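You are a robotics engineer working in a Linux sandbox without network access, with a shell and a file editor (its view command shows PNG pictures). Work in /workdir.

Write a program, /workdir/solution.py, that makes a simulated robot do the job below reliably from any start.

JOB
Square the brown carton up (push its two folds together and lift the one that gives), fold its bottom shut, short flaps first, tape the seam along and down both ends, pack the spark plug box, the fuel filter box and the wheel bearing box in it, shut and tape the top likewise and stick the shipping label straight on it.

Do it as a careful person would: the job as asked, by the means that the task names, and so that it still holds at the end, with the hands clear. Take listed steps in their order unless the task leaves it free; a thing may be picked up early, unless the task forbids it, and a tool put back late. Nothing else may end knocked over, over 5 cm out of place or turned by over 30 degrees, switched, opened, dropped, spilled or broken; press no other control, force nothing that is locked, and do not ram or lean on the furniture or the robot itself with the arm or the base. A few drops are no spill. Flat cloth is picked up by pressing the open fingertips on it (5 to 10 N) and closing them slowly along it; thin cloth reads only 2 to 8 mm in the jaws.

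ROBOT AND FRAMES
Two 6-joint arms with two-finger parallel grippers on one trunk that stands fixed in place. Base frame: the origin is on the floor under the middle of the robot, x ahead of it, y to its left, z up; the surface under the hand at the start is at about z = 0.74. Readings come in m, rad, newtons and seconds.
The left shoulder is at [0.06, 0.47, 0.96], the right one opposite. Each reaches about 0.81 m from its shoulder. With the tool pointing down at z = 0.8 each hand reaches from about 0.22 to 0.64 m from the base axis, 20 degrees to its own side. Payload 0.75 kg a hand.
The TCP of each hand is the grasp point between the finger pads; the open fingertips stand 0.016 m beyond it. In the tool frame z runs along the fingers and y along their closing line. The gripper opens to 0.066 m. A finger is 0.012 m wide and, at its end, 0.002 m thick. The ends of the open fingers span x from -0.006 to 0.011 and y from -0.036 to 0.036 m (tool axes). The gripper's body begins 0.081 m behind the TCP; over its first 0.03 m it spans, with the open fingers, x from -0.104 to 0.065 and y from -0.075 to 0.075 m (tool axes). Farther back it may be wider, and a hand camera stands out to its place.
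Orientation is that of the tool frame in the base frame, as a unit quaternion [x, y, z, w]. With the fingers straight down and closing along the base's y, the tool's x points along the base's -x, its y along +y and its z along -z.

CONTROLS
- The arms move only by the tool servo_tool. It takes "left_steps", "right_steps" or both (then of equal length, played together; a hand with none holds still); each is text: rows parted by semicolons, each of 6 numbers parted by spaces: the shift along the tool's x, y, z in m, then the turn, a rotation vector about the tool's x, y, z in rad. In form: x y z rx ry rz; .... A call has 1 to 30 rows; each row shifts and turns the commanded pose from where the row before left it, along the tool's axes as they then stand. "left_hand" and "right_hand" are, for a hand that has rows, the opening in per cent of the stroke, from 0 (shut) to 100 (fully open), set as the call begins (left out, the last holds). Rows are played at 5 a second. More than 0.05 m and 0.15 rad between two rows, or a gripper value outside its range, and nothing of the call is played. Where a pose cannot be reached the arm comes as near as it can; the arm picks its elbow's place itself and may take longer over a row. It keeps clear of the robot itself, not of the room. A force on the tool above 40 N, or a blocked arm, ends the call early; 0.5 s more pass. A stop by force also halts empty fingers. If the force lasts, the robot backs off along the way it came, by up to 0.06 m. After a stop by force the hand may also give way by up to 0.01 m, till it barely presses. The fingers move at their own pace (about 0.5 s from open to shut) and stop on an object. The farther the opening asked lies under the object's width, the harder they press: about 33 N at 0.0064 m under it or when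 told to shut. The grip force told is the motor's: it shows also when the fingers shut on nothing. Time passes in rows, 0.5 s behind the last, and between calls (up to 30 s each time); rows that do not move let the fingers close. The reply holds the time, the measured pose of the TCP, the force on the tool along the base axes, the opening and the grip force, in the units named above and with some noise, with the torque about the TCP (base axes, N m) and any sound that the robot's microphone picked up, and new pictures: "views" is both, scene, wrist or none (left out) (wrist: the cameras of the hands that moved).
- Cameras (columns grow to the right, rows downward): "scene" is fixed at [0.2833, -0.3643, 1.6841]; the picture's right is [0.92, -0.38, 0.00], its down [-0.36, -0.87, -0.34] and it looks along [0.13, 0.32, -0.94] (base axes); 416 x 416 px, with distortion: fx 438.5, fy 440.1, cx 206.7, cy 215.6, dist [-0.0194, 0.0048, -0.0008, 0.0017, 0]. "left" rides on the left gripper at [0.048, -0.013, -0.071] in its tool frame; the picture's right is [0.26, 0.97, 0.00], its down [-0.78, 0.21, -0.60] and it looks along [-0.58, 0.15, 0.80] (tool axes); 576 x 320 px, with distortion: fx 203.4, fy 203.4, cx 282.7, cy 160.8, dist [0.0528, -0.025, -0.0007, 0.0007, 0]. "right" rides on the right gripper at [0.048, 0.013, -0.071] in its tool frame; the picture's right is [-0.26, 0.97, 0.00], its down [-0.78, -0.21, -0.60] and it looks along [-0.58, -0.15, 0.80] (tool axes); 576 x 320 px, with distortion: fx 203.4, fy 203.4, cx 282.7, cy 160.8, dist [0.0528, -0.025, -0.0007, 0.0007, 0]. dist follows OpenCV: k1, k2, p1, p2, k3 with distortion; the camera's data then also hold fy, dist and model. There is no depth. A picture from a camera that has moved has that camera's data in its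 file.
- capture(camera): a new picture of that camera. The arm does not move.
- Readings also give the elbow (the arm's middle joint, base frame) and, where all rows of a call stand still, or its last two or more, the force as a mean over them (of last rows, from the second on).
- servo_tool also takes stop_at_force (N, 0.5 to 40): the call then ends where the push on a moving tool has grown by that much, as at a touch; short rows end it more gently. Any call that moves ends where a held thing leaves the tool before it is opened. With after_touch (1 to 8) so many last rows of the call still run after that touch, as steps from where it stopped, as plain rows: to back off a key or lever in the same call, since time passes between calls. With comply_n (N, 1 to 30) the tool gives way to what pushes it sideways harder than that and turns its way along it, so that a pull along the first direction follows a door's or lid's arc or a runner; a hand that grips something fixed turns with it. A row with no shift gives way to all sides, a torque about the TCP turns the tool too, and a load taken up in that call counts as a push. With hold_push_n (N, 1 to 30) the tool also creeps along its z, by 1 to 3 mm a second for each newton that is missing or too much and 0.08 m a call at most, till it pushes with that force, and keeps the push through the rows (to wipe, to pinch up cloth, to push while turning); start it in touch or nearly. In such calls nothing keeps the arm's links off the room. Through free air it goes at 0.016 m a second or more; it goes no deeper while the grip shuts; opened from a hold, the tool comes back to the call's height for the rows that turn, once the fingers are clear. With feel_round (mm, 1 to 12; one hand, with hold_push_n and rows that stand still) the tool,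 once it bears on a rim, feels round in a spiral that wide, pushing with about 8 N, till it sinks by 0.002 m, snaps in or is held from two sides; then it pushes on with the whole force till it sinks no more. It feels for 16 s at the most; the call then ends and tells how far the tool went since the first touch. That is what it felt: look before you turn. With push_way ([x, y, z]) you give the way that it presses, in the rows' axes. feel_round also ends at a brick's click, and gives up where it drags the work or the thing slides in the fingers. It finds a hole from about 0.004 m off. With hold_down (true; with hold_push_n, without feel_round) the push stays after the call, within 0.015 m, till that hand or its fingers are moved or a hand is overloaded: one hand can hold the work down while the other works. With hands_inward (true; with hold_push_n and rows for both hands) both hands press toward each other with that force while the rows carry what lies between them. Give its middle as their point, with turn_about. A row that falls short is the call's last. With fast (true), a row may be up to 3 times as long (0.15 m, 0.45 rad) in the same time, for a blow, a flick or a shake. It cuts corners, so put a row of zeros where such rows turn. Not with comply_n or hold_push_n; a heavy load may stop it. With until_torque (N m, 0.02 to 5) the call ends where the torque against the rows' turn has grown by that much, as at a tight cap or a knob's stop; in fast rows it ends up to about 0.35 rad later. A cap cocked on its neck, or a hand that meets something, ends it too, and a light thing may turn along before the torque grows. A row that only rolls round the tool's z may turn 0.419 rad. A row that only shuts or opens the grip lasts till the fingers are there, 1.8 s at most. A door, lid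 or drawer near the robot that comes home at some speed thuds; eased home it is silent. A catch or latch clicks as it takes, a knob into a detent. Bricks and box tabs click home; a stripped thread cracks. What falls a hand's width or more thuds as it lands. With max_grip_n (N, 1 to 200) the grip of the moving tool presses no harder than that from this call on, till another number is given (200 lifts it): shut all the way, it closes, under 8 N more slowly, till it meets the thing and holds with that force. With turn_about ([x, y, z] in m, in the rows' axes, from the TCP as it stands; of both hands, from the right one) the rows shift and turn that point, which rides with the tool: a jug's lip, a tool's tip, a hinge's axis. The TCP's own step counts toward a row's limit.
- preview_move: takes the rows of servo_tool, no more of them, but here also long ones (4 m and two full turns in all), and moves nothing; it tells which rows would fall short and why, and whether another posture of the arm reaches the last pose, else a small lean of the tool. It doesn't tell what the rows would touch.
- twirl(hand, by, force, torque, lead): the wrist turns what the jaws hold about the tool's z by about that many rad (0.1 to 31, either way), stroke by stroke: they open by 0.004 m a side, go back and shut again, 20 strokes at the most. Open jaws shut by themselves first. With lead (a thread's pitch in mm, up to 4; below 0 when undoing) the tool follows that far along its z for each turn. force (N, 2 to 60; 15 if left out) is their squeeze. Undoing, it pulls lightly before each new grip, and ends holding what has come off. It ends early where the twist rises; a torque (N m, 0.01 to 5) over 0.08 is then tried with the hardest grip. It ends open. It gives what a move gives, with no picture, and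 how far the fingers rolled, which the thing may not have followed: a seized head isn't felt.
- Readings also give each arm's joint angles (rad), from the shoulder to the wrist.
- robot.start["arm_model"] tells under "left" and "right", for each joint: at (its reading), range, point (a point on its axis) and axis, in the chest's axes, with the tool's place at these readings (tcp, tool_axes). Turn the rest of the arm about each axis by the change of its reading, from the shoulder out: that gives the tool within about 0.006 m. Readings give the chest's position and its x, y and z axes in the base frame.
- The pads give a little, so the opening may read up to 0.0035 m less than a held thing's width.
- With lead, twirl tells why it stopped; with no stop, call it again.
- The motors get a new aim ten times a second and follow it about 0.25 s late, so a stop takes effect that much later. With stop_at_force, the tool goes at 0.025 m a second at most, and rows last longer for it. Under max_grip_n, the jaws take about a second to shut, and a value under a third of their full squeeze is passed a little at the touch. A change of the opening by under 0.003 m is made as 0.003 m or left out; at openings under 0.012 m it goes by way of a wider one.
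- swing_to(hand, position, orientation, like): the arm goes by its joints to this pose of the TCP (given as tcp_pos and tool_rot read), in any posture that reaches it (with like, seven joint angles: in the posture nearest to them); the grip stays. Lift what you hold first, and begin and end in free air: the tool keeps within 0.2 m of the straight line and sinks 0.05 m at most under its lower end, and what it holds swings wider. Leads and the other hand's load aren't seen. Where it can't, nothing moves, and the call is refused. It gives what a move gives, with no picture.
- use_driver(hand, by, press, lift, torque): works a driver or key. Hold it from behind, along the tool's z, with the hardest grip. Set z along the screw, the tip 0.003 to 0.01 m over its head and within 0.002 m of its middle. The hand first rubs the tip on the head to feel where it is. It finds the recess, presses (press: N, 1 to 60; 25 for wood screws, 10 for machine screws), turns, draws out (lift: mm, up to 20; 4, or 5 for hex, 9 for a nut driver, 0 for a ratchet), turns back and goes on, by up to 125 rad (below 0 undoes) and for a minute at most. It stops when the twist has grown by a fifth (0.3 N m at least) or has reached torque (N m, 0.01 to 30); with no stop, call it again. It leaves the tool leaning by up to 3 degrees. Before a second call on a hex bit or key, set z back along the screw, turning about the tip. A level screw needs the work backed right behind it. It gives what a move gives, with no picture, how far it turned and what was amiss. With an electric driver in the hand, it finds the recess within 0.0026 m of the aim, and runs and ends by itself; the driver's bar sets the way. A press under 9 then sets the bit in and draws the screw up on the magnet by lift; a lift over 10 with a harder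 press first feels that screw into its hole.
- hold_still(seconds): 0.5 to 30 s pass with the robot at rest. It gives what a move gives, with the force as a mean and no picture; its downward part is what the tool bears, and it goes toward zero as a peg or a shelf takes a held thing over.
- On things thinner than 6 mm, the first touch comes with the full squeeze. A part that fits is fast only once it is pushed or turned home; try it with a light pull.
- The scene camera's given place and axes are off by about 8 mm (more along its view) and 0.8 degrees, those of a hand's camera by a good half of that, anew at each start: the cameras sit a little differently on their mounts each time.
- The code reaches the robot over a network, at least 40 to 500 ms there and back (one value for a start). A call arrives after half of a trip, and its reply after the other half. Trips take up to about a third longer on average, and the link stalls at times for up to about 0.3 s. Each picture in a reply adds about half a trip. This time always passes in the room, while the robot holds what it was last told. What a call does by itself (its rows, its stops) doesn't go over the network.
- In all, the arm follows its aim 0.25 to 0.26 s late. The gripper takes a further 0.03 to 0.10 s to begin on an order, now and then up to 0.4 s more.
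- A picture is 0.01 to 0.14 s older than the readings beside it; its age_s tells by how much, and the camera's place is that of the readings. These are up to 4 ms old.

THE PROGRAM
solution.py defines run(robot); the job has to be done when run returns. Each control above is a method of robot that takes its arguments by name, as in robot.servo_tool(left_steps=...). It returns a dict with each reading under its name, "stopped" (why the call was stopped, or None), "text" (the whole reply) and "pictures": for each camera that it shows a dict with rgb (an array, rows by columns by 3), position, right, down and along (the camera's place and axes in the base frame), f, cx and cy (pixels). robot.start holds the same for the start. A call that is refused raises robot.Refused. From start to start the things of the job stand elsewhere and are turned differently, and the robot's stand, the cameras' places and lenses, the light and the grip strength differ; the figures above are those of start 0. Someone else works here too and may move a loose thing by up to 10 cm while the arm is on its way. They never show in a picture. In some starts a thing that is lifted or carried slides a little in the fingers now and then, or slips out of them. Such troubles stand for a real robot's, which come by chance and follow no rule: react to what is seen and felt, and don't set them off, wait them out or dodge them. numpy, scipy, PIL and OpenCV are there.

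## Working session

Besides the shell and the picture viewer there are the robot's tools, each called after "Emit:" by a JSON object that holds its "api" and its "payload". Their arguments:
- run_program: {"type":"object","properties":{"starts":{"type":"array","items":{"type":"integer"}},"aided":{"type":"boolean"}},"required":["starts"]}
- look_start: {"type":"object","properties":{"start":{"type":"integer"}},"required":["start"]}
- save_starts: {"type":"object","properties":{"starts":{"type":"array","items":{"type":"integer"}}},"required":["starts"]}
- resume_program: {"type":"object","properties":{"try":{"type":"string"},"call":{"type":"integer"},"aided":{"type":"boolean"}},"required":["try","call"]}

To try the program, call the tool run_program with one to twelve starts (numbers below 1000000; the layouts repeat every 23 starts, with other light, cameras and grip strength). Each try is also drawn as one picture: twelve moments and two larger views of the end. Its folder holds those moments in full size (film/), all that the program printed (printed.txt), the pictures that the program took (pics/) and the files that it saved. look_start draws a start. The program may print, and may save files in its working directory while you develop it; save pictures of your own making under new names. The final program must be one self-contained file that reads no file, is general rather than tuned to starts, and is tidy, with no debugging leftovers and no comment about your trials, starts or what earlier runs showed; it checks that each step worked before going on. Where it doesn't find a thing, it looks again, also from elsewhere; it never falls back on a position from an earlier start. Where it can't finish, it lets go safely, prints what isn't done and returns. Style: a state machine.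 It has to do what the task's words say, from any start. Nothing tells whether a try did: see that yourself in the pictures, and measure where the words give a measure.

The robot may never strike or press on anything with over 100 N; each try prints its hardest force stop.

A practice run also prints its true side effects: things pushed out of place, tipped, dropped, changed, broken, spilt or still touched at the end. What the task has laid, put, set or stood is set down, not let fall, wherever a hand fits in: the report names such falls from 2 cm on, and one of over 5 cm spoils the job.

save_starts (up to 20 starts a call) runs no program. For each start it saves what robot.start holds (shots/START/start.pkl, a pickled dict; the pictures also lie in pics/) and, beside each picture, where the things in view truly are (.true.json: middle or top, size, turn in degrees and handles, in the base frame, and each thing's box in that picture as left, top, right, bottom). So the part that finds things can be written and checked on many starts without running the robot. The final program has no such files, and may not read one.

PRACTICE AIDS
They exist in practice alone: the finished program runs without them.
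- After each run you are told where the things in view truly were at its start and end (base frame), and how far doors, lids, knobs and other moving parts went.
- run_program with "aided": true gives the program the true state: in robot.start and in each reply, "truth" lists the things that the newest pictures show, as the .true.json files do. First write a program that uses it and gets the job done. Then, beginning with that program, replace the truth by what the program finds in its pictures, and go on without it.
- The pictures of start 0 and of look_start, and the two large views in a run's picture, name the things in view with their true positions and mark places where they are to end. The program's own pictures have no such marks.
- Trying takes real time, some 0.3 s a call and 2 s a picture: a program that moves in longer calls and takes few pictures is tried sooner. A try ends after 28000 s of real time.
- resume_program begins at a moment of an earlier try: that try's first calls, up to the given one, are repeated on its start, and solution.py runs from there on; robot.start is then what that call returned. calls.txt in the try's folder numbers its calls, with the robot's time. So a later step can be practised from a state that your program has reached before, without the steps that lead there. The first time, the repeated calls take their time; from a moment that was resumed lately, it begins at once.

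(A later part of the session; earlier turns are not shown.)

View /workdir/v/c.png

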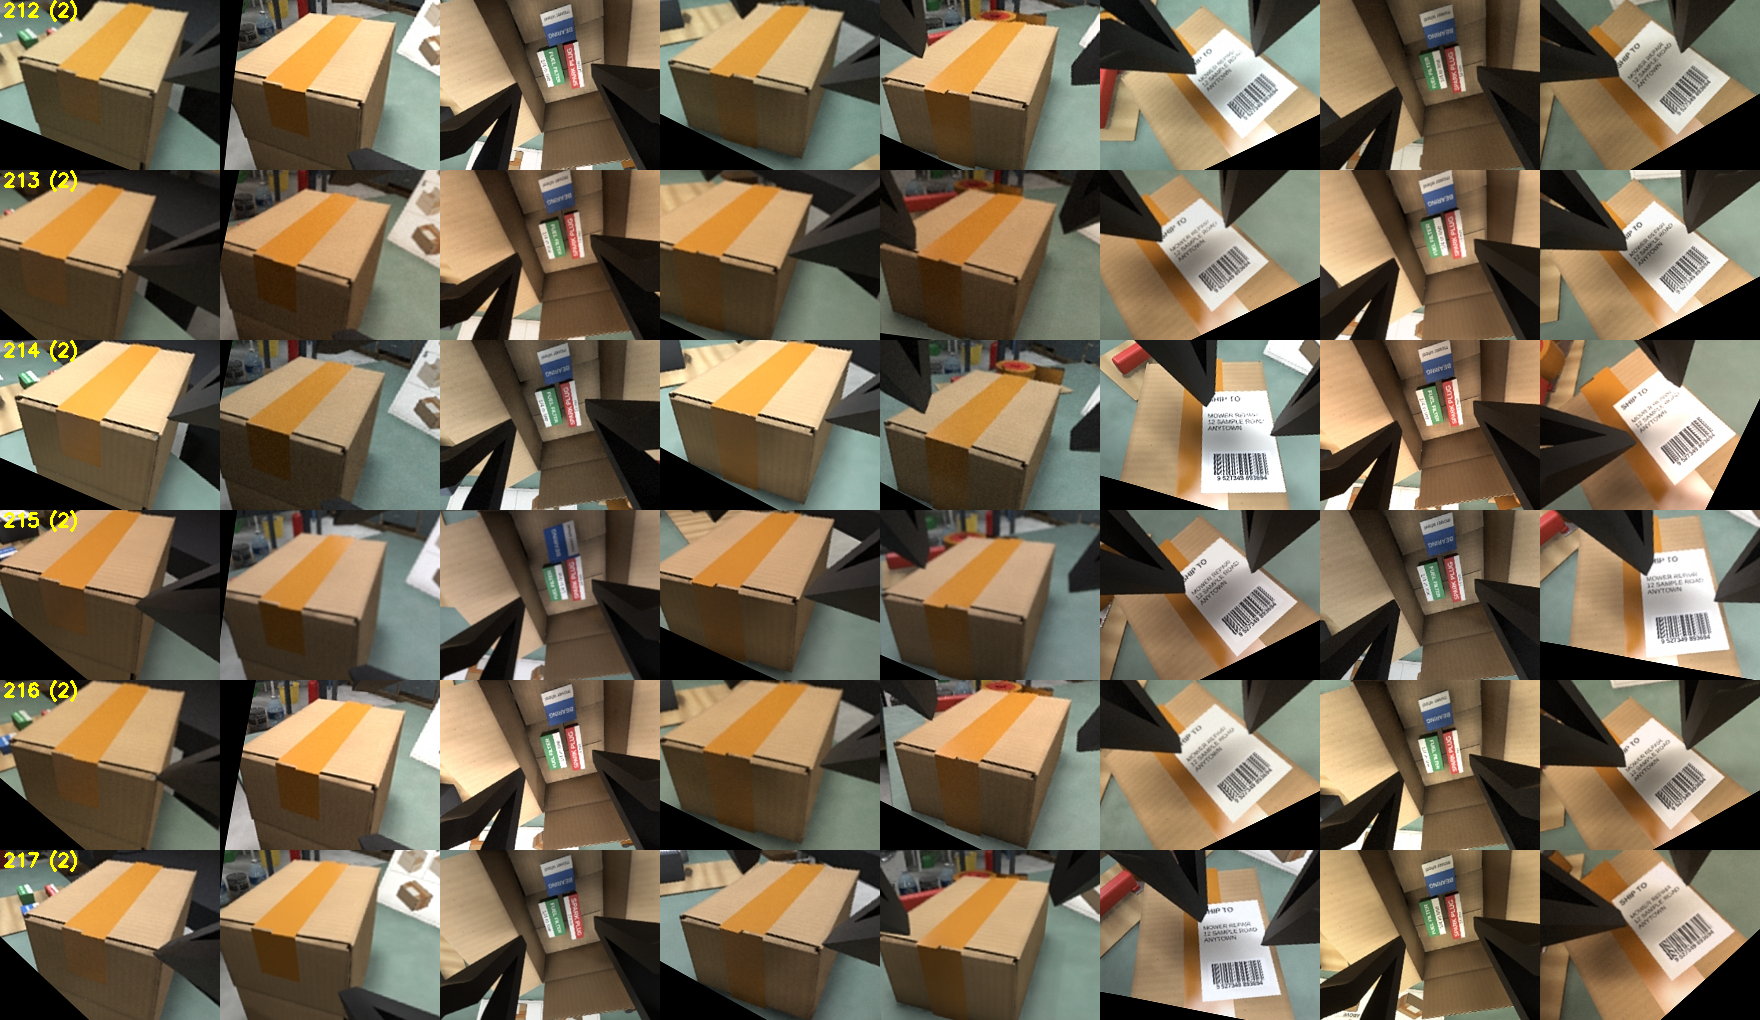

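```bash
cd /workdir; ls; wc -l solution.py; md5sum solution.py; cat dev/build.sh; ls -d */ | head -50; ls runs 2>/dev/null | tail -5; head -60 solution.py
```

```text
dev
kin0.py
pics
runs
shots
solution.py
src
start0
tab.py
v
2368 solution.py
f44ed0949551c6f2ecb0bceef81c4d93  solution.py
#!/bin/bash
cat /workdir/src/p*.py > /workdir/solution.py; cd /workdir; python3 -c "import ast;ast.parse(open('solution.py').read())" && wc solution.py
dev/
pics/
runs/
shots/
src/
start0/
v/
128_start219
128_start220
128_start221
128_start222
128_start231
"""Squares a flat carton up, tapes its bottom, packs three boxes, tapes its top and sticks a label on it.

The program is a state machine: each state is a method that checks its own result and returns the next state.

    take_stock -> make_room -> square -> stand_up -> place
    place -> splay -> place                          the long flaps are bent out of the way
    place -> fetch_box (-> free_box) -> pack -> place    once for each box, when the top is up
    place -> fold_short -> fold_long -> fetch_gun -> tape -> return_gun -> check_seam
    check_seam -> lay_down -> turn_to_top -> stand_up    after the bottom
    check_seam -> fetch_label -> stick_label -> press_label -> finish    after the top

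A state that fails raises Trouble. The machine then frees the hands, looks again and goes on from what it sees.
Lengths are in m and forces in N. Everything is located by fitting models to the edges and colours in the pictures.
"""

import itertools
import math
from collections import Counter
from contextlib import suppress
from functools import cached_property, lru_cache

import cv2
import numpy as np
from scipy.interpolate import make_interp_spline
from scipy.spatial.distance import cdist
from scipy.spatial.transform import Rotation

DEG = math.pi / 180
X, Y, Z = np.eye(3)
DOWN = np.diag([-1.0, 1.0, -1.0])
TABLE = 0.74
BOARD_TOP = TABLE + 0.006
TIP = 0.016                      # fingertips beyond the TCP
STROKE = 0.066
UNCLEAR, MAT, TAN, RED, GREEN, BLUE, ORANGE, WHITE = range(8)      # colours; MAT is that of the table


class Trouble(Exception):
    """A step did not work out."""


class Lost(Trouble):
    """What the fingers held has left them."""


class Stuck(Trouble):
    """An arm could not take a pose, and the rows after it were not played."""


class Refusal(Trouble):
    """The robot did not take a call, and nothing has moved."""


# ---------------------------------------------------------------- geometry

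def vec(*a):
    return np.array(a, float)


def unit(v):
```

```bash
cd /workdir; cat runs/128_start220/printed.txt; echo ------; cat runs/128_start219/printed.txt; echo -----; cat runs/128_start221/printed.txt; ls runs/128_start220 runs/128_start220/film; ls runs/128_start220/pics | tail -30
```

```text
In press_label: the label was not found.
In press_label: the label was not found.
The job is done.
------
In fetch_box: the wheel bearing box is not in the fingers.
In tape: the tape did not stick to the near end.
The tape does not cover the seam and both ends; laying another strip.
In fold_long: a flap does not give.
The job is done.
-----
In fetch_gun: the move was stopped: stopped in row 9 (left hand): the held thing left the tool; the commanded pose is now the measured one.
The job is done.
runs/128_start220:
calls.txt
film
film.png
pics
printed.txt
solution.py

runs/128_start220/film:
00_0s.png
01_97s.png
02_284s.png
03_441s.png
04_606s.png
05_686s.png
06_773s.png
07_816s.png
08_960s.png
09_1009s.png
10_1060s.png
11_1109s.png
637_left.json
637_left.png
638_scene.json
638_scene.png
642_scene.json
642_scene.png
643_left.json
643_left.png
644_right.json
644_right.png
652_scene.json
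652_scene.png
653_left.json
653_left.png
654_scene.json
654_scene.png
658_scene.json
658_scene.png
659_left.json
659_left.png
660_right.json
660_right.png
668_scene.json
668_scene.png
669_left.json
669_left.png
698_scene.json
698_scene.png
699_left.json
699_left.png
```

```bash
cd /workdir; wc -l src/*; cat src/p8*
```

```text
   549 src/p1_core.py
   239 src/p2_survey.py
   201 src/p3_sight.py
    96 src/p4_things.py
   222 src/p5_cell.py
   166 src/p6_grips.py
   348 src/p7_carton.py
   447 src/p8_job.py
   100 src/p9_machine.py
  2368 total


# ---------------------------------------------------------------- taping

GUN_VIA = gun_over(flat(0.52, 0.34, 20 * DEG), 0, 0.92, -35)   # where the gun hangs between its board and the carton
WALL, TOP = END + SHEET + ROLLER, LID + ROLLER                 # the roller's middle on an end and on top
HANDLE = 0.0216                                                # the opening where the handle lies flat between the pads
GUN_PLAY = (0.008, 0.001, 0.0005, 0.01, 0.1)                   # how far the gun may shift and turn between the fingers
LEGS = {"bottom": (0.006, -49), "top": (0.008, -43)}           # the roller's lowest place on the ends, and its lean
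# Where the tape is looked for: up the near end, along the seam and down the far end; and from where.
SEAM = np.r_[-END - vec(0.034, 0.024, 0.013), np.linspace(-0.1, 0.1, 11), END + vec(0.013, 0.024, 0.034)]
EYES_ENDS = ((0.26, 0.1, 0.17), (0.23, 0.17, 0.2))


class Taper(Folder):
    """The states that use the tape gun. The right hand holds the long flaps down meanwhile."""

    gun = gun_place = gun_hold = handle_width = None
    gun_dropped = False
    pried = 0.0                                   # how far a push on the roller has turned the handle in the fingers

    def fetch_gun(self):
        """Takes the gun by its handle and rolls it up on the rim of its roll, where the fingers can bear it."""
        gun, left = self.gun, self.left
        self.find(gun, [left], swing=math.pi)
        self.approach(gun, lambda: {left: grasping(gun.pose).back(0.07)}, -1, left_hand=70)
        self.move({left: grasping(gun.pose)}, speed=0.05)
        self.settle(left)
        self.grip(left, 0)
        self.pause(0.5)
        if abs(left.width - HANDLE) > 0.006:
            raise Trouble("the handle of the tape gun is not in the fingers")
        place = gun.pose
        if self.gun_place is None or self.gun_place.gap(place)[0] > 0.035 and not self.gun_dropped:
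            self.gun_place = place                # it belongs where it was found, or where someone has moved it to
        self.take(left, gun, left.pose.inv() @ place)
        self.gauge(left, (0.004, 0.002, 0.004, 0.03, 0.002, 0.01))
        gun.hold = (about(0.01 * Z, ry(-4.5 * DEG)) @ GUN_GRIP.inv()).shifted(gun.hold @ GUN_GRIP.p)
        self.move({left: [rolled(place, angle, -0.003 * cos(angle)) @ GUN_GRIP for angle in range(15, 86, 10)]},
                  speed=0.06, spin=0.4, push={left: 1.5 * Z})
        left.load, left.probe = (GUN_MASS, gun.hold @ GUN_CENTRE), gun.hold.p
        self.move({left: rolled(place, 85, 0.1) @ gun.hold.inv()}, speed=0.06, push={left: 0 * Z})
        if abs(left.width - HANDLE) < 0.0008:
            return "tape"
        print("The tape gun has slid in the fingers; taking it anew.")
        self.lay_gun_down()
        return "fetch_gun"

    def roll(self, *stations, speed=0.035, pry=0):
        """Leads the roller through stations: place along the seam, height, lean, and push forward and upward.

        If the push pries the fingers one way (1) or the other (-1), their opening tells by how much.
        """
        left, hold = self.left, self.gun_hold @ about(GUN_GRIP.p, rz(self.pried))
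        self.follow([left], lambda _, *station: taping(hold, self.carton.pose, *station), stations,
                    speed=speed, spin=0.35)
        self.expect([left], 0.016, "the roller has left its way")
        if pry:
            self.pried = pry * np.interp(left.width - self.handle_width, (0, 0.002, 0.004), (0, 9, 12)) * DEG

    def hold_down(self, pose):
        """Shifts the right hand's hold on the carton's top, while the roller keeps the carton down."""
        right = self.right
        self.press({right: 0 * Z}, 3)
        self.move({right: [right.target.back(0.03).shifted(0.01 * Z), pose.back(0.03).shifted(0.005 * Z)]})
        self.move({right: pose}, speed=0.04)
        self.press({right: -20 * Z})

    def take_aim(self):
        """Brings the gun to the carton and looks where its roller is: the scene camera shows best how it points."""
        gun, left, K = self.gun, self.left, self.carton.pose
        way = (GUN_VIA, gun_over(flat(0.36, 0.2, 25 * DEG), 0, K.p[2] + 0.14, -35), gun_over(K, -0.14, 0.12, -42))
        self.move({left: [pose @ gun.hold.inv() for pose in way]})
        self.gauge(left, GUN_PLAY, 20.0)
        refine(gun, [self.look("scene")], [], (0.002, 0.002, 0.004, 0, 0.06), left.pose)
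        self.gun_hold, self.handle_width, self.pried = left.pose.inv() @ gun.pose, left.width, 0.0
        left.probe = gun.hold.p

    def tape(self):
        """Lays one strip up the near end, along the seam and down the far end, and cuts it.

        On the ends the handle leans far over, so that the push on the roller hardly pries the fingers open.
        """
        K, (low, lean) = self.carton.pose, LEGS[self.end]
        self.take_aim()
        self.roll((-WALL - 0.009, 0.035, lean), speed=0.06)
        self.settle(self.left)
        self.heard = []
        self.roll((-WALL, low, lean), speed=0.02)
        for tries, push in enumerate((4.5, 5.5, 6.5, 8)):
            start = low + 0.006 * tries
            self.roll(*[(-WALL, start, lean - 2 * tries, push)] * 3, pry=1)
            if "rip" in self.heard:
                break
        else:
            raise Trouble("the tape did not stick to the near end")
        for z in np.linspace(start, 0.045, 4)[1:]:
            self.roll((-WALL, z, np.interp(z, (low, 0.045), (lean, lean - 9)), push, 1), speed=0.02, pry=1)
        self.roll((-WALL, 0.052, lean - 8, 2, 1), speed=0.02, pry=1)
        self.heard = []
        self.roll((-WALL, 0.062, -48, 2, 1), (-0.123, 0.073, -34, 0.5, 1), speed=0.025, pry=1)
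        self.roll((-0.106, 0.072, -12, 1.5, 0), speed=0.025)
        self.pried = 0.0
        self.roll((-0.104, TOP, -8, 1.5, -1), (-0.102, TOP, -8, 1.5, -5), (-0.099, TOP, -8, 1.5, -10), speed=0.01)
        self.roll((-0.085, TOP, -8, 1, -10))
        if "snap" in self.heard:
            print("The tape tore at the edge; beginning a new strip.")
            self.roll((-0.085, TOP, -8), (-0.1, 0.13, -20))
            return "tape"
        self.hold_down(holding_side(K))
        self.roll((0, TOP, -8, 1, -10), (0.06, TOP, 0, 1, -9), (0.1, TOP, 20, 1, -7))
        self.hold_down(straddling(K @ Pose(-0.06 * X)))
        self.roll((0.104, TOP, 20, 1, -6), (0.127, 0.065, 25, 1, 0), (0.138, 0.054, 35, 0, -1),
                  (0.138, 0.043, 60, 0, -1), (0.133, 0.039, 89, 0, -0.5), (WALL, 0.04, 89), (WALL, 0.04, 89, -4),
                  speed=0.02, pry=-1)
        for pull in (3, 6):                       # the tape's drag may have kept the roller up on the corner
            if (K.inv() @ self.left.pose @ self.gun_hold).p[2] > 0.0455:
                self.roll((0.136, 0.042, 89, pull / 2), (0.136, 0.036, 89, pull / 2, -pull),
                          (WALL, 0.038, 89, 0, -pull / 2), (WALL, 0.038, 89, -4, -1), speed=0.02, pry=-1)
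        for z in (0.038, 0.026, low):
            self.roll(*[(WALL, z, 89, -6, -1)] * 2, speed=0.02, pry=-1)
        self.heard = []
        for lean in range(48, 17, -6):
            self.roll((WALL, 0.018, lean, -2.5, 0))
            if self.heard[-1:] == ["snap"]:
                break
        self.roll((WALL + 0.025, 0.02, lean + 5))
        self.roll((0.17, 0.09, 35), speed=0.1)
        return "return_gun"

    def lay_gun_down(self):
        """Sets the gun down on the rim of its roll, rolls it onto its side, and lets go."""
        left, place, tool = self.left, self.gun_place, self.gun.hold.inv()
        self.move({left: [rolled(place, 85, lift) @ tool for lift in (0.1, 0.015)]})
        self.settle(left)
        self.move({left: rolled(place, 85) @ tool}, speed=0.03)
        left.load = (0.4 * GUN_MASS, left.load[1])
        poses = [rolled(place, angle) @ tool for angle in (75, 60, 45, 30, 22, 18, 15, 12, 10)]
        self.move({left: [pose for pose in poses if left.room(pose) > 0.01]}, speed=0.06, spin=0.4)
        self.leave(left, place)
        self.grip(left, 0.046)
        self.move({left: grasping(place).back(0.07)}, speed=0.06)

    def return_gun(self):
        """Lays the gun down where it lay, and takes the right hand off the carton."""
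        left, right = self.both
        self.move({left: GUN_VIA @ self.gun.hold.inv()})
        self.gauge(left, GUN_PLAY, 20.0)
        self.lay_gun_down()
        self.press({right: 0 * Z})
        self.move({right: right.target.back(0.04).shifted(0.03 * Z)})
        return "check_seam"

    def tape_in(self, view):
        """At each point of SEAM, whether the view shows tape (1), bare card (-1) or neither (0)."""
        K, x = self.carton.pose, np.clip(SEAM, -END - SHEET, END + SHEET)
        across = np.r_[np.linspace(-0.012, 0.012, 10), np.linspace(0.044, 0.062, 5), np.linspace(-0.062, -0.044, 5)]
        points = np.stack([K @ np.column_stack([x, 0 * x + y, LID - abs(SEAM - x)]) for y in across], 1)
        normals = np.where((SEAM == x)[:, None], Z, np.outer(np.sign(x), K.R[:, 0]))
        sights = view.pose.p - points[:, 0]
        uv = view.project(points).reshape(len(SEAM), -1, 2)
        tints = pick(view.tints, uv).reshape(len(SEAM), 4, 5, 3).mean(2)      # two patches on the seam, two beside it
        plain = view.shows(uv).reshape(len(SEAM), 4, 5).all(2) & (tints[..., 2] > 0.12)
        card = (tints * plain[..., None])[:, 2:].sum(1) / np.maximum(plain[:, 2:].sum(1), 1)[:, None]
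        brighter, redder, _ = (tints[:, :2] - card[:, None]).T
        facing = (sights * normals).sum(1) > 0.3 * np.linalg.norm(sights, axis=1)
        clear = facing & plain[:, :2].all(1) & plain[:, 2:].any(1)
        return clear * np.sign((redder + 0.2 * np.maximum(brighter, 0)).min(0) - 0.045)

    def check_seam(self):
        """Looks from both ends whether tape lies along the seam and down the walls; sheen may hide it in one view."""
        carton, seen = self.carton, [0 * SEAM]
        carton.taped = True
        for x, y, z in EYES_ENDS:
            offsets = {arm: carton.pose.R @ (arm.side * x, arm.side * y, z) for arm in self.both}
            views = self.look_at(carton.pose.p, offsets)
            if not self.fit(carton, views):
                views = self.find(carton, self.both)
            seen += map(self.tape_in, views[1:])
            taped = np.max(seen, 0) > 0
            if taped.all():
                break
        if taped[3:-3].mean() < 0.4:
            raise Trouble("no tape holds the flaps")
        if (np.min(seen, 0)[~taped] < 0).any() or taped.mean() < 0.8:
            print("The tape does not cover the seam and both ends; laying another strip.")
            return "place"
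        self.undone.remove(f"shut and tape its {self.end}")
        return "lay_down" if self.end == "bottom" else "fetch_label"


# ---------------------------------------------------------------- packing and labelling

FLOOR = -0.0448
# Size and colours of each box; its place in the carton; the lean of the fingers, and how far along the box they grip.
SPARES = {"spark plug box": ((0.088, 0.026, 0.026), (RED, WHITE, UNCLEAR), (0.031, 0.015), 14, -0.012),
          "fuel filter box": ((0.07, 0.036, 0.034), (GREEN, WHITE, UNCLEAR, MAT), (0.0205, -0.026), 14, -0.005),
          "wheel bearing box": ((0.048, 0.048, 0.024), (BLUE, WHITE, UNCLEAR), (-0.047, 0), 0, 0.009)}
LABEL_Y = -0.035
FEEDER = Pose((0.026, 0, -0.0755))                                         # its foot, from the label that it offers
DROOP = Pose(R=ry(33 * DEG)) @ Pose(0.04 * X)                              # the label as it hangs from the fingertips
PEELING = ((-0.052, 0.008), (-0.08, 0.025), (-0.13, 0.06), (-0.16, 0.1))   # along and above the feeder
LAYING = ((-0.024, 0.054), (-0.033, 0.04), (-0.039, 0.025), (-0.042, 0.01))    # along and above the carton's top


class Job(Taper):
    """The states that find everything, pack the boxes and stick the label on."""

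    label = feeder = None
    along = 0.0                                   # how far from its middle the fingers hold a box
    nip = 0.0                                     # how far they are turned from the label's length

    def take_stock(self):
        """Calibrates the arms and cameras, and finds everything on the table."""
        (blank, gun_board, spares), views = survey(self, 0.05 * self.attempt)
        self.carton, self.gun, self.label = make_flat_carton(flat(*blank.place, TABLE)), make_gun(), make_label()
        self.boxes = [make_box(name, *spare[:2]) for name, spare in SPARES.items()]
        leaflet = make_leaflet()
        boards = [block("board", flat(*slab.place, TABLE), (*slab.size, 0.006)) for slab in (gun_board, spares)]
        self.spares_board = boards[1]
        self.things += [*boards, self.carton, block("tub", flat(0.7, -0.62, 0, TABLE), (0.5, 0.4, 0.11))]
        wanted = [(leaflet, (0.68, 0), 0.12, 0.1), (self.gun, gun_board.place, 0.2, math.pi),
                  (self.label, spares.place, 0.12, math.pi / 2)]
        wanted += [(box, spares.place, 0.2, math.pi / 2) for box in self.boxes]
        for thing, near, reach, swing in wanted:
            thing.pose.p[:2] = near[:2]
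            showing = [view for view in views if view.shows(view.project(thing.pose.p + 0.03 * Z))[0]]
            if not self.spot(thing, showing, reach, swing):
                self.find(thing, [self.left if near[1] > 0 else self.right], reach, swing)
            self.things.append(thing)
        label = self.label
        if (label.pose.p[:2] - spares.place[:2]) @ label.pose.R[:2, 0] < 0:
            label.pose = label.pose @ Pose(R=rz(math.pi))
        self.feeder = make_feeder(label.pose @ FEEDER)
        self.things.append(self.feeder)
        return "make_room"

    def best_pinch(self, box, place):
        """How a box at the place is best picked up: the room that the hand has, its pose, and where it grips."""
        (length, width, height), _, _, lean, usual = SPARES[box.name]
        right, solids, pinches = self.right, self.obstacles(box, self.table), {}
        headings = range(0, 360, 90 if length == width else 180)
        for heading, along in itertools.product(headings, (usual, 0.012 - length / 2)):
            pose = pinching(place, height, heading, lean, along)
            gap = self.leeway(right, [pose.shifted(up * Z) for up in (0, 0.03, 0.07)], 1, solids, width + 0.016)
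            ease = 0.004 * min(right.room(pose, 1), 0.4) - 0.001 * abs(right.ik(pose, 1)[5]) if gap > 0 else -0.004
            pinches[gap, pose, along] = min(gap, 0.012) + ease - 0.005 * (along != usual)
        return max(pinches, key=pinches.get)

    def holds(self, box):
        return abs(self.right.width - SPARES[box.name][0][1]) < 0.006

    def fetch_box(self):
        """Picks the next box up by its top."""
        box, right = self.boxes[0], self.right
        (_, width, height), _, _, lean, _ = SPARES[box.name]

        def pinch():
            gap, pose, self.along = self.best_pinch(box, box.pose)
            if gap < -0.002:
                raise Trouble(f"there is no room for the fingers beside the {box.name}")
            return pose

        if self.attempt:
            for other in self.boxes[1:]:
                with suppress(Trouble):
                    self.find(other, [right], swing=math.pi / 2)
        self.find(box, [right], swing=math.pi / 2)
        if self.best_pinch(box, box.pose)[0] < 0:
            return "free_box"
        self.approach(box, lambda: {right: pinch().shifted(0.045 * Z)}, 1, right_hand=100 * (width + 0.016) / STROKE)
        self.move({right: pinch()}, speed=0.05)
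        self.settle(right)
        self.grip(right, 0, 12)
        self.pause(0.7)
        if not self.holds(box):
            raise Trouble(f"the {box.name} is not in the fingers")
        self.take(right, box, pinching(Pose(), height, 0, lean, self.along).inv())
        self.move({right: right.target.shifted(0.04 * Z)}, speed=0.05)
        return "pack"

    def best_pull(self, box):
        """How a box is best drawn to where the fingers have room, or None.

        Gives that place, the tool's poses, the way of the wrist and the opening.
        """
        right, half, board, pulls = self.right, box.fixed[0].half, self.spares_board.solids[0], {}
        for side, way in itertools.product(range(4), np.arange(0.025, 0.11, 0.015)):
            edge = box.pose @ Pose(R=rz(side * math.pi / 2)) @ Pose((half[side % 2], 0, half[2]))
            place = box.pose.shifted(-way * edge.R[:, 0])
            gap = self.best_pinch(box, place)[0]
            if gap > 0.002:
                overhang = np.clip(board.distance(place @ box.cloud[box.cloud[:, 2] < 0]).max() / 4, 0, 0.008)
                width = min(0.035, 2 * half[1 - side % 2] - 0.014)
                pulls[place] = min(gap, 0.012) - overhang - 0.03 * way, edge, way, width
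        solids, places = self.obstacles(box), list(self.slides(box, pulls, lambda place: pulls[place][0]))
        choices = itertools.product((0.002, -0.006), (0, 20, -20), places, (52, 44, 60, 36), (-1, 1))
        for least, veer, place, tilt, wrist in choices:
            _, edge, way, width = pulls[place]
            poses, width = hooking(edge, way, veer, tilt), 0.004 if veer else width
            if (self.leeway(right, poses, wrist, solids, width) > least
                    and self.leeway(right, poses[:1], wrist, solids, width) > 0.006):
                return place, poses, wrist, width
        return None

    def free_box(self):
        """Hooks the fingers over a box that lies too close to something, and draws it out into the open."""
        box, right = self.boxes[0], self.right
        self.find(box, [right])
        pull = self.best_pull(box)
        if pull is None:
            self.boxes = [*self.boxes[1:], box]   # taking another box first may make room
            raise Trouble(f"the {box.name} lies where the fingers cannot get at it")
        goal, (before, near, over, hooked, drawn, away), wrist, width = pull
        self.travel({right: right.posture(before, wrist)}, right_hand=100 * width / STROKE)
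        self.anchor(right)
        self.move({right: near}, speed=0.05)
        self.settle(right)
        self.move({right: [over, hooked]}, speed=0.02)
        self.press({right: -5 * Z})
        self.move({right: drawn}, speed=0.02, push={right: 2.5 * unit(drawn.p - hooked.p) - 5 * Z})
        self.press({right: 0 * Z})
        self.move({right: away}, speed=0.05)
        box.pose = goal
        return "fetch_box"

    def pack(self):
        """Sets the box in the fingers down on the carton's floor."""
        box, right, carton = self.boxes[0], self.right, self.carton
        (_, _, height), _, (x, y), lean, _ = SPARES[box.name]
        pinch = pinching(Pose(), height, 0, lean, self.along)

        def over():
            return carton.pose @ Pose((x / 2 - 0.02, y / 2 - 0.01, 0.11 + height / 2)) @ pinch

        self.approach(carton, lambda: {right: over()}, 1, watch=[self.left])
        self.gauge(right, (0.006, 0.001, 0.004, 0.02, 0.15, 0.02))
        spot = carton.pose @ Pose((x, y, FLOOR + height / 2 + 0.002))
        lowest = (spot @ pinch @ box.hold @ box.cloud)[:, 2].min()
        down = (spot @ pinch).shifted((spot.p[2] - height / 2 - lowest) * Z)
        self.move({right: [down.shifted(up * Z) for up in (0.09, 0.02)]}, speed=0.07)
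        self.settle(right)
        self.move({right: down}, speed=0.03)
        if not self.holds(box):
            raise Lost(f"the {box.name} has left the fingers")
        self.leave(right, spot)
        self.grip(right, right.width + 0.009, 12)
        self.move({right: [down.shifted(0.09 * Z), over()]}, speed=0.08)
        self.undone.remove(f"pack the {self.boxes.pop(0).name}")
        if not self.fit(carton, self.views(*self.both)):
            self.find(carton, self.both)
        return "place"

    def best_nip(self):
        """The turn of the fingers that leaves the hand room both at the feeder and over the carton."""
        right, solids = self.right, self.obstacles(self.label, self.feeder, self.carton)

        def worth(yaw):
            poses = [nipping(self.label.pose, yaw, *station) for station in PEELING]
            poses += [nipping(self.carton.pose, yaw, x, LID + z, LABEL_Y) for x, z in LAYING]
            gap, room = self.leeway(right, poses, -1, solids, 0.03, 0.05), min(right.room(pose, -1) for pose in poses)
            return min(gap, 0.02) + 0.05 * min(room, 0.2) - 0.00005 * abs(yaw)

        return max(range(-70, 71, 10), key=worth)

    def whiteness(self, views, pose):
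        """How well the views agree with the label being at the pose: -1 to 1."""
        return votes(self.label.fixed, views, self.label.step, [pose])[0]

    def fetch_label(self):
        """Nips the end of the label that stands out from the feeder, and peels it off."""
        label, right = self.label, self.right
        if self.whiteness(self.find(label, [right])[-1:], label.pose) < 0.4:
            raise Trouble("the label is not on its feeder")
        self.feeder.pose = label.pose @ FEEDER
        yaw = self.nip = self.best_nip()
        self.approach(label, lambda: {right: nipping(label.pose, yaw, -0.085, 0.004)}, -1,
                      right_hand=40, max_grip_n=200)
        deepest = -0.043 - 0.004 * abs(sin(yaw))
        self.move({right: [nipping(label.pose, yaw, x, 0) for x in (-0.07, deepest)]}, speed=0.04)
        self.settle(right, within=0.001)
        self.grip(right, 0)
        self.pause(0.7)
        self.move({right: [nipping(label.pose, yaw, *station) for station in PEELING]}, speed=0.03)
        views, hold = self.views(), nipping(Pose(), yaw, 0, 0).inv() @ DROOP
        if self.whiteness(views, right.pose @ hold) < self.whiteness(views, label.pose):
            raise Trouble("the label is still on its feeder")
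        self.things.remove(label)
        self.take(right, label, hold)
        return "stick_label"

    def dab(self, point):
        """Presses the left fingertips on a point of the label, coming from above."""
        left, pose = self.left, dabbing(self.carton.pose, point)
        self.move({left: pose.shifted(0.014 * Z)}, speed=0.06)
        self.move({left: pose}, speed=0.025)
        self.press({left: -8 * Z})

    def lift_off(self, arm, height):
        self.press({arm: 0 * Z}, 2)
        self.move({arm: arm.target.shifted(height * Z)}, speed=0.06)

    def over_label(self):
        left, pose = self.left, dabbing(self.carton.pose, self.label.pose @ vec(0.02, 0, 0.05))
        self.travel({left: left.posture(pose, 1)}, left_hand=55)
        self.anchor(left)

    def stick_label(self):
        """Lowers the label onto the top, free end first, and lets go of it once the left hand holds it down."""
        carton, label, (left, right) = self.carton, self.label, self.both

        def laying(x, z, y=0.0):
            return nipping(carton.pose, self.nip, x, LID + z, LABEL_Y + y)

        self.move({right: [laying(-0.09, 0.12, -0.05), laying(-0.024, 0.08)]})
        self.settle(right)
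        views = self.find(carton, [left])
        label.pose = expected = right.pose @ label.hold
        pinched = expected @ DROOP.inv() @ Pose(R=DROOP.R)
        if refine(label, views, [], (0.005, 0.005, 0.002, 0.01, 0.15, 0.15), pinched, 12.0)[0] > 0.6:
            self.nip -= (expected.inv() @ label.pose).yaw / DEG
            label.hold = right.pose.inv() @ label.pose
        self.move({right: [laying(*station) for station in LAYING]}, speed=0.025)
        self.leave(right, carton.pose @ Pose((0, LABEL_Y, LID + 0.0005)))
        self.over_label()
        self.dab(label.pose @ (0.02 * X))
        self.grip(right, 0.008)
        self.move({right: laying(-0.062, 0.008)}, speed=0.02)
        self.move({right: laying(-0.1, 0.04)}, speed=0.04)
        self.lift_off(left, 0.04)
        return "press_label"

    def press_label(self):
        """Dabs the label down all over, and looks how it sits."""
        carton, label = self.carton, self.label
        self.find(label, self.both, 0.06, 0.4)
        if (abs(carton.pose.inv() @ label.pose.p - LID * Z) > (END - 0.03, SIDE - 0.02, 0.005)).any():
            raise Trouble("the label does not lie on the carton")
        self.over_label()
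        for x, y in ((-0.03, 0), (-0.03, 0.024), (-0.03, -0.024), (0.03, -0.024), (0.03, 0.024)):
            self.dab(label.pose @ vec(x, y, 0))
            self.lift_off(self.left, 0.014)
        self.fit(carton, self.find(label, self.both, 0.06, 0.4))
        seat = carton.pose.inv() @ label.pose
        if abs(wrap(seat.yaw, math.pi)) < 6 * DEG and abs(seat.p[0]) < END - 0.05 and abs(seat.p[1]) < SIDE - 0.03:
            self.undone.remove("stick the label straight on it")
        return "finish"
```

```bash
cd /workdir; cat src/p5*; cat src/p9*; cat src/p4*
```

```text
# ---------------------------------------------------------------- free moves and looks

SWEEP = vec(3, 3, 3, 1, 1, 1)                     # how much each joint moves the hand
# Steps out of a tight spot: up, and back toward the shoulder.
ESCAPES = ((0.07, 0), (0.02, 0.06), (0.05, 0.07), (0.13, 0.03), (0.12, 0.12), (0.2, 0.08))
# Where a hand's camera stands from a large or a small thing: ahead, to the hand's own side, and up.
EYES_FAR = ((-0.10, 0.26, 0.22), (0.06, 0.27, 0.22), (-0.2, 0.14, 0.25))
EYES_NEAR = ((-0.07, -0.03, 0.17), (0.03, -0.08, 0.18), (-0.12, 0.06, 0.24))


class Cell(Body):
    """The robot with a model of what stands round it. It plans free moves and keeps track of things."""

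    MARGINS = (0.02, 0.014, 0.008, 0.002)         # room to be left on a free way: as much as can be had

    def __init__(self, robot):
        super().__init__(robot)
        self.both = (self.left, self.right)
        self.table = block("table", flat(0.7, 0, 0, TABLE - 0.1), (0.9, 1.6, 0.1))
        self.things = [self.table, block("stand", flat(0, 0, 0, TABLE), (0.34, 1.4, 0.095))]
        self.things += [block("shoulder", Pose(arm.shoulder - (0.03, 0, 0.13)), (0.17, 0.17, 0.2)) for arm in self.both]

    def obstacles(self, *spared):
        return [solid for thing in self.things if thing not in spared and not thing.hold for solid in thing.solids]

    @staticmethod
    def clearance(arm, postures, solids, width=None):
        """Distance between the arm and the nearest solid, in each posture."""
        bulks = [arm.bulk(q, width) for q in postures]
        points, radii = np.array([bulk[0] for bulk in bulks]), bulks[0][1]
        least = np.full(len(points), 0.1)
        for solid in solids:
            near = (solid.distance(points[:, ::7]) - radii[::7]).min(1) < least + 0.06
            if near.any():
                least[near] = np.minimum(least[near], (solid.distance(points[near]) - radii).min(1))
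        return least

    def leeway(self, arm, poses, wrist, solids, width, angle=0.1):
        """Least distance of the arm from the solids in the poses; -1 if a joint comes within the angle of its stop."""
        if min(arm.room(pose, wrist) for pose in poses) < angle:
            return -1.0
        return self.clearance(arm, [arm.ik(pose, wrist) for pose in poses], solids, width).min()

    def slides(self, thing, places, worth):
        """Those of the places that a thing can be slid to without meeting another, the worthiest first."""
        now, solids = thing.pose, self.obstacles(thing, self.table)

        def gaps(place):
            return np.array([solid.distance(place @ thing.cloud).min() for solid in solids])

        allowed = np.minimum(gaps(now) - 0.001, 0.005)
        for place in sorted(places, key=worth, reverse=True):
            if all((gaps(now.toward(place, t)) > allowed).all() for t in (0.25, 0.5, 0.75, 1)):
                yield place

    def apart(self, postures):
        """Distance between the two arms in each row; postures maps the arms that move to as many rows."""
        count = len(next(iter(postures.values())))
        gaps = []
        for pair in zip(*(postures.get(arm, [arm.goal] * count) for arm in self.both)):
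            (a, ra), (b, rb) = (arm.bulk(q) for arm, q in zip(self.both, pair))
            gaps.append((cdist(a, b) - ra[:, None] - rb).min() if a[:, 1].min() - b[:, 1].max() < 0.1 else 0.1)
        return np.array(gaps)

    def route(self, arm, goal, alone):
        """Postures that lead the arm to the goal through free air. Alone, it also avoids the other arm."""
        solids = self.obstacles()

        def free(postures):
            gaps = self.clearance(arm, postures, solids)
            return np.minimum(gaps, self.apart({arm: postures}) - 0.015) if alone else gaps

        def ways_out(q):
            pose, wrist = arm.fk(q), 1 if q[4] > 0 else -1
            home = unit((arm.shoulder - pose.p) * (1, 1, 0))
            poses = [pose.back(0.07)] + [pose.shifted(up * Z + back * home) for up, back in ESCAPES]
            return [[]] + [[arm.ik(p, wrist)] for p in poses if arm.room(p, wrist) > 0.03]

        ends, checked = np.array([arm.goal, goal]), {}
        tightness = free(ends) - 0.002

        def gap(a, b):
            """The least room between two postures; near an end of the way, as little as there is there will do."""
            key = a.tobytes() + b.tobytes()
            if key not in checked:
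                postures = np.linspace(a, b, 2 + int(max(abs(b - a).max() / 0.15, abs(b - a)[:3].max() / 0.04)))
                gaps, enough = free(postures), tightness + 0.01 * cdist(postures * SWEEP, ends * SWEEP, "chebyshev")
                checked[key] = gaps[gaps < enough.min(1)].min(initial=1)
            return checked[key]

        middles = ([], [REST], [np.r_[REST[:3], goal[3:]]], [np.r_[REST[:3], arm.goal[3:]], np.r_[REST[:3], goal[3:]]])
        routes = [[arm.goal, *a, *m, *b, goal] for a in ways_out(arm.goal) for m in middles for b in ways_out(goal)]
        routes.sort(key=lambda stops: (abs(np.diff(stops, axis=0)) * SWEEP).max(1).sum() + 0.1 * len(stops))
        for margin, stops in itertools.product(self.MARGINS, routes):
            if all(gap(a, b) >= margin for a, b in zip(stops, stops[1:])):
                return stops[1:]
        raise Trouble(f"no free way was found for the {arm.name} arm")

    def travel(self, goals, **options):
        """Brings arms to postures through free air, together where they keep clear of each other."""
        routes = {arm: self.route(arm, q, len(goals) == 1) for arm, q in goals.items()}
        if len(goals) > 1:
            gaps = self.apart(self.paced(routes))
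            if gaps.min() < min(0.035, gaps[0] - 0.003, gaps[-1] - 0.003):
                self.travel({self.left: REST})
                for arm in (self.right, self.left):
                    self.travel({arm: goals[arm]}, **{k: v for k, v in options.items() if k.startswith(arm.name)})
                return
        with suppress(Stuck):
            self.sweep(routes, **options)
            if all(abs(arm.q - q).max() < 0.2 for arm, q in goals.items()):
                return
        self.reset(*goals)                        # rows may not get through where a wrist straightens; a swing does
        for arm, q in goals.items():
            for stop in self.route(arm, q, True):
                self.swing(arm, stop)

    @staticmethod
    def take(arm, thing, hold):
        arm.held, thing.hold = thing, hold

    @staticmethod
    def leave(arm, place):
        arm.held.pose, arm.held.hold = place, None
        arm.held, arm.load, arm.probe = None, Arm.load, Arm.probe

    def anchor(self, *arms):
        """Takes out the small errors that many rows leave in the commanded pose."""
        for arm in arms:
            arm.drift = np.zeros(6)
            with suppress(Refusal):
                self.swing(arm, arm.goal)

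    def vantage(self, arm, eye, target, other):
        """The nearest free posture that puts the hand's camera at the eye and the target above its fingers, or None.

        If the other arm is about to move, other maps it to its goal.
        """
        postures = []
        for roll, wrist in itertools.product(np.arange(0, 360, 20) * DEG, (1, -1)):
            pose = Pose(eye, aim(target - eye, vec(1, 0.01, 0.02)) @ rz(roll) @ rx(-0.25)) @ arm.seat.inv()
            if arm.room(pose, wrist) > 0.15:
                postures.append(arm.ik(pose, wrist))
        postures.sort(key=lambda q: abs(q - arm.goal).max())
        solids = self.obstacles()
        return next((q for q in postures if self.clearance(arm, [q], solids)[0] > 0.035
                     and self.apart({a: [goal] for a, goal in {**other, arm: q}.items()})[0] > 0.045), None)

    def views(self, *arms):
        """Pictures from the scene camera and from these hands."""
        return [self.look(camera) for camera in ["scene"] + [arm.name for arm in arms]]

    def look_at(self, target, offsets):
        """Pictures of a place; offsets maps arms to where their cameras are to stand from it."""
        goals = {}
        for arm, offset in offsets.items():
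            q = self.vantage(arm, target + offset, target, goals)
            if q is not None:
                goals[arm] = q
        if goals:
            self.travel(goals)
        return self.views(*goals)

    def fit(self, thing, views):
        """Fits a thing to the views and tells whether they show it there. If not, it stays as it was thought to be."""
        before = thing.pose, thing.shape
        screens = [solid for solid in self.obstacles(thing, self.table)
                   if solid.distance(thing.pose @ thing.cloud).min() > -0.002]
        share, count = refine(thing, views, screens, thing.spread, Pose(thing.pose.p))
        if share > 0.45 and share * count > 11:
            return True
        thing.pose, thing.shape = before
        return False

    def gauge(self, arm, spread, blur=12.0):
        """Looks how the thing in a hand sits between the fingers."""
        thing = arm.held
        thing.pose = arm.pose @ thing.hold
        refine(thing, [self.look(arm.name)], [], spread, arm.pose.back(-0.01), blur)
        thing.hold = arm.pose.inv() @ thing.pose

    def spot(self, thing, views, reach, swing):
        """Searches the views for a thing, round the place where it was thought to be."""
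        before = thing.pose
        seek(thing, views, reach, swing)
        if self.fit(thing, views):
            return True
        thing.pose = before
        return False

    def find(self, thing, arms, reach=0.13, swing=0.7):
        """Looks at a thing, from one side after the other until it is found. Returns the views that show it."""
        eyes = EYES_FAR if thing.step > 0.006 else EYES_NEAR
        for x, y, z in eyes:
            views = self.look_at(thing.middle, {arm: (x, y * arm.side, z) for arm in arms})
            if len(views) == 1 and (x, y, z) != eyes[-1]:
                continue
            if self.fit(thing, views) or self.spot(thing, views, reach, swing):
                return views
        raise Trouble(f"the {thing.name} was not found")

    def approach(self, thing, poses, wrist, watch=(), **options):
        """Brings hands to poses that hang on where a thing is, and follows it if it has been moved meanwhile.

        The cameras of the hands that watch are used as well.
        """
        stayed = False
        for _ in range(4):
            goals = {arm: arm.posture(pose, wrist) for arm, pose in poses().items()}
            self.travel(goals, **options)
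            self.anchor(*goals)
            self.settle(*goals)
            before = thing.pose
            sure = self.fit(thing, self.views(*goals, *watch)) or stayed
            if not sure:
                self.find(thing, watch or list(goals))
            stayed = np.less(before.gap(thing.pose), (0.008, 0.08)).all()
            if sure and stayed:
                return
        raise Trouble(f"the {thing.name} is not where it was seen")


# ---------------------------------------------------------------- the machine

class Machine(Job):
    """Runs the states, and decides where to go on when one of them fails."""

    # How often a state may be entered for the same piece of work.
    VISITS = {"place": 9, "find_carton": 8, "fetch_box": 8, "fetch_gun": 7, "fold_long": 7, "make_room": 7, "square": 6}
    USUAL_VISITS = 4
    # Where to go on with empty hands after a failure. All other states begin again by finding the carton.
    FALLBACKS = {"take_stock": "take_stock", "fetch_box": "fetch_box", "free_box": "fetch_box", "pack": "fetch_box",
                 "return_gun": "check_seam", "fetch_label": "fetch_label", "stick_label": "press_label",
                 "press_label": "press_label"}

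    def __init__(self, robot):
        super().__init__(robot)
        self.state = "take_stock"
        self.visits = Counter()
        self.undone = ["shut and tape its bottom", *(f"pack the {name}" for name in SPARES),
                       "shut and tape its top", "stick the label straight on it"]

    def work(self):
        while self.state:
            self.step()
        squaring = ["square the carton up"] * (not isinstance(self.carton, Carton))
        print("Not done: " + "; ".join(squaring + self.undone) + "." if self.undone else "The job is done.")

    def step(self):
        piece = self.state, self.end, len(self.boxes)
        self.attempt = self.visits[piece]
        self.visits[piece] += 1
        if self.attempt >= self.VISITS.get(self.state, self.USUAL_VISITS):
            print(f"Giving up after {self.attempt} tries at {self.state}.")
            self.state = "finish"
        try:
            self.state = getattr(self, self.state)()
        except Trouble as trouble:
            print(f"In {self.state}: {trouble}.")
            self.state = self.recover(trouble)

    def recover(self, trouble):
        """Frees the hands and returns the state to go on with."""
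        state, (left, right) = self.state, self.both
        for arm in self.both:
            if arm.held and isinstance(trouble, Lost):
                self.gun_dropped |= arm.held is self.gun
                self.leave(arm, flat(*(arm.pose @ arm.held.hold).p[:2], arm.held.pose.yaw, arm.held.pose.p[2]))
        holds_down = (state == "fetch_gun" or left.held) and (self.carton.pose.inv() @ right.pose.p)[2] < LID + 0.025
        hands = [left] if holds_down else self.both
        with suppress(Trouble):
            if holds_down:
                self.press({right: -18 * Z})
            self.relax(hands)
        for arm in hands:
            with suppress(Trouble):
                self.back_off(arm)
        if state == "finish":
            return None
        if left.held or right.held:
            return "return_gun" if left.held else "pack" if self.boxes else "stick_label"
        if state == "fetch_gun" and holds_down:
            return state
        if state != "find_carton":
            self.failed = state
        return self.FALLBACKS.get(state, "find_carton")

    def relax(self, hands):
        """Takes the force off the hands, and draws them away from what they pushed sideways."""
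        ways = {arm: np.clip(-0.005 * arm.push, -0.02, 0.02) * (1, 1, 0) for arm in hands}
        for arm in hands:
            arm.drift = np.zeros(6)
        self.play({arm: [arm.q] * 4 for arm in hands}, {arm: 0 * Z for arm in hands})
        self.move({arm: arm.target.shifted(way) for arm, way in ways.items()}, speed=0.03)

    def back_off(self, arm):
        """Opens a hand if it is empty, and draws it back from whatever it touches."""
        if arm.held:
            self.move({arm: arm.target.shifted(0.09 * Z)}, speed=0.05)
            return
        self.grip(arm, min(STROKE, arm.width + 0.012))
        self.move({arm: [arm.target.back(0.025), arm.target.back(0.04).shifted(0.07 * Z)]}, speed=0.05)

    def finish(self):
        """Sets down whatever a hand still holds, and takes both hands away."""
        for arm in self.both:
            with suppress(Trouble):
                if arm.held:
                    drop = (arm.pose @ arm.held.hold @ arm.held.cloud)[:, 2].min() - TABLE
                    self.move({arm: arm.target.shifted(-drop * Z)}, speed=0.025, stop_at_force=20)
            with suppress(Trouble):
                if arm.held or arm.push.any():
                    arm.held, arm.load = None, Arm.load
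                    self.relax([arm])
                    self.back_off(arm)
        self.travel({arm: REST for arm in self.both})


def run(robot):
    Machine(robot).work()


# ---------------------------------------------------------------- the things of the job

CARD = (TAN, ORANGE, WHITE)
END, SIDE, SHEET = 0.1115, 0.077, 0.00175        # middles of the carton's end and side walls; half the card's thickness
SHORT_HINGE, LONG_HINGE, FLAP = 0.0465, 0.0505, 0.075
LID = LONG_HINGE + SHEET                         # outer face of the shut long flaps
NEAR, FAR, LEFT, RIGHT = range(1, 5)             # where the upper flaps' angles stand in the carton's shape


class Carton(Thing):
    """The squared carton: x runs along the seam, z toward the end that is being worked on.

    Its shape is the shear, then the inward angles of the four upper and of the four lower flaps.
    """

    taped = False                                # whether tape holds the upper flaps

    def __init__(self, pose, shape):
        super().__init__("carton", None, pose, 0.008)
        self.shape = np.array(shape, float)

    @property
    def spread(self):
        if self.pose.R[2, 2] < 0.5:
            return 0.02, 0.02, 0.003, 0.08, 0, 0.1, 0.08
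        return (0.02, 0.02, 0, 0, 0, 0.1, 0.02) + (0 if self.taped else 0.2,) * 4

    def parts(self, shape):
        shear = shape[0]
        across = SIDE * (rz(shear) @ Y)
        walls = ((-END * X, math.pi + shear, SIDE, SHORT_HINGE), (END * X, shear, SIDE, SHORT_HINGE),
                 (across, math.pi / 2, END, LONG_HINGE), (-across, -math.pi / 2, END, LONG_HINGE))
        walls = [(Pose(middle, rz(yaw)), width, hinge) for middle, yaw, width, hinge in walls]
        parts = [Solid(wall, (SHEET, width + SHEET, hinge), CARD) for wall, width, hinge in walls]
        for up, angles in ((1, shape[1:5]), (-1, shape[5:])):
            for (wall, width, hinge), angle in zip(walls, angles):
                frame = wall @ Pose(up * hinge * Z, ry(-up * angle)) @ Pose(up * FLAP / 2 * Z)
                parts.append(Solid(frame, (SHEET, width - 0.0045, FLAP / 2), CARD))
        return parts

    def stood(self, place, pitch):
        """Its pose when it is tipped about its y by the pitch and just touches the table at the place."""
        R = place.R @ ry(pitch * DEG)
        depth = -min((part.points(1.0) @ R[2]).min() for part in self.parts(self.shape))
        return Pose((*place.p[:2], TABLE + depth), R)


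def make_tube(crease):
    """The opened carton as it springs back while it lies on an end wall that starts from this crease."""
    rise, shear = 78 * DEG, -12 * DEG
    middle = END * (rx(rise) @ Y) - SIDE * Y + SHEET * Z
    return Carton(crease @ Pose(middle, rx(shear) @ ry(-90 * DEG)), [shear] + [0] * 8)


def make_flat_carton(place):
    return Thing("flat carton", [Solid(Pose(0.0055 * Z), (0.1245, 0.1825, 0.004), CARD)], place, 0.012)


def make_box(name, size, colours):
    return Thing(name, [Solid(Pose(), vec(*size) / 2, colours)], Pose((0, 0, BOARD_TOP + size[2] / 2)), 0.003)


def make_gun():
    """The tape gun: its frame lies in the roller, x away from the handle, y toward the roll, z along the roller."""
    parts = [Solid(Pose((-0.2295, 0.033, 0)), (0.0645, 0.0103, 0.016), (RED,)),
             Solid(Pose((-0.106, 0.06, 0)), (0.036, 0.036, 0.0245), (RED,), 24),
             Solid(Pose((-0.106, 0.06, 0)), (0.053, 0.053, 0.024), (ORANGE, RED), 24),
             Solid(flat(-0.033, 0.034, -61 * DEG), (0.045, 0.0003, 0.024), (ORANGE, TAN)),
             Solid(Pose(), (0.012, 0.012, 0.027), sides=12),
             Solid(Pose((-0.124, 0.047, -0.0275)), (0.054, 0.029, 0.0015)),
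             Solid(flat(-0.045, 0.028, -32 * DEG, -0.0275), (0.05, 0.016, 0.0015))]
    return Thing("tape gun", parts, Pose((0, 0, BOARD_TOP + 0.029)), 0.004)


def make_label():
    return Thing("label", [Solid(Pose(), (0.057, 0.038, 0.0002), (WHITE,))], Pose((0, 0, BOARD_TOP + 0.075)), 0.005)


def make_feeder(place):
    """The label feeder, and some room round the end of the label that stands out from it."""
    parts = [Solid(Pose((0.004, 0, 0.0375)), (0.055, 0.06, 0.0375)),
             Solid(Pose((-0.057, 0, 0.078)), (0.027, 0.039, 0.007))]
    return Thing("feeder", parts, place)


def make_leaflet():
    """The leaflet on its stand; its frame lies in its lower edge."""
    sheet = Pose(R=ry(30 * DEG)) @ Pose(0.152 * Z)
    return Thing("leaflet", [Solid(sheet, (0.001, 0.21, 0.152), (WHITE, TAN))], Pose((0, 0, TABLE)), 0.015)


def block(name, place, size):
    """A plain box that stands at the place and only has to be kept clear of."""
    return Thing(name, [Solid(Pose(size[2] / 2 * Z), vec(*size) / 2)], place)
```

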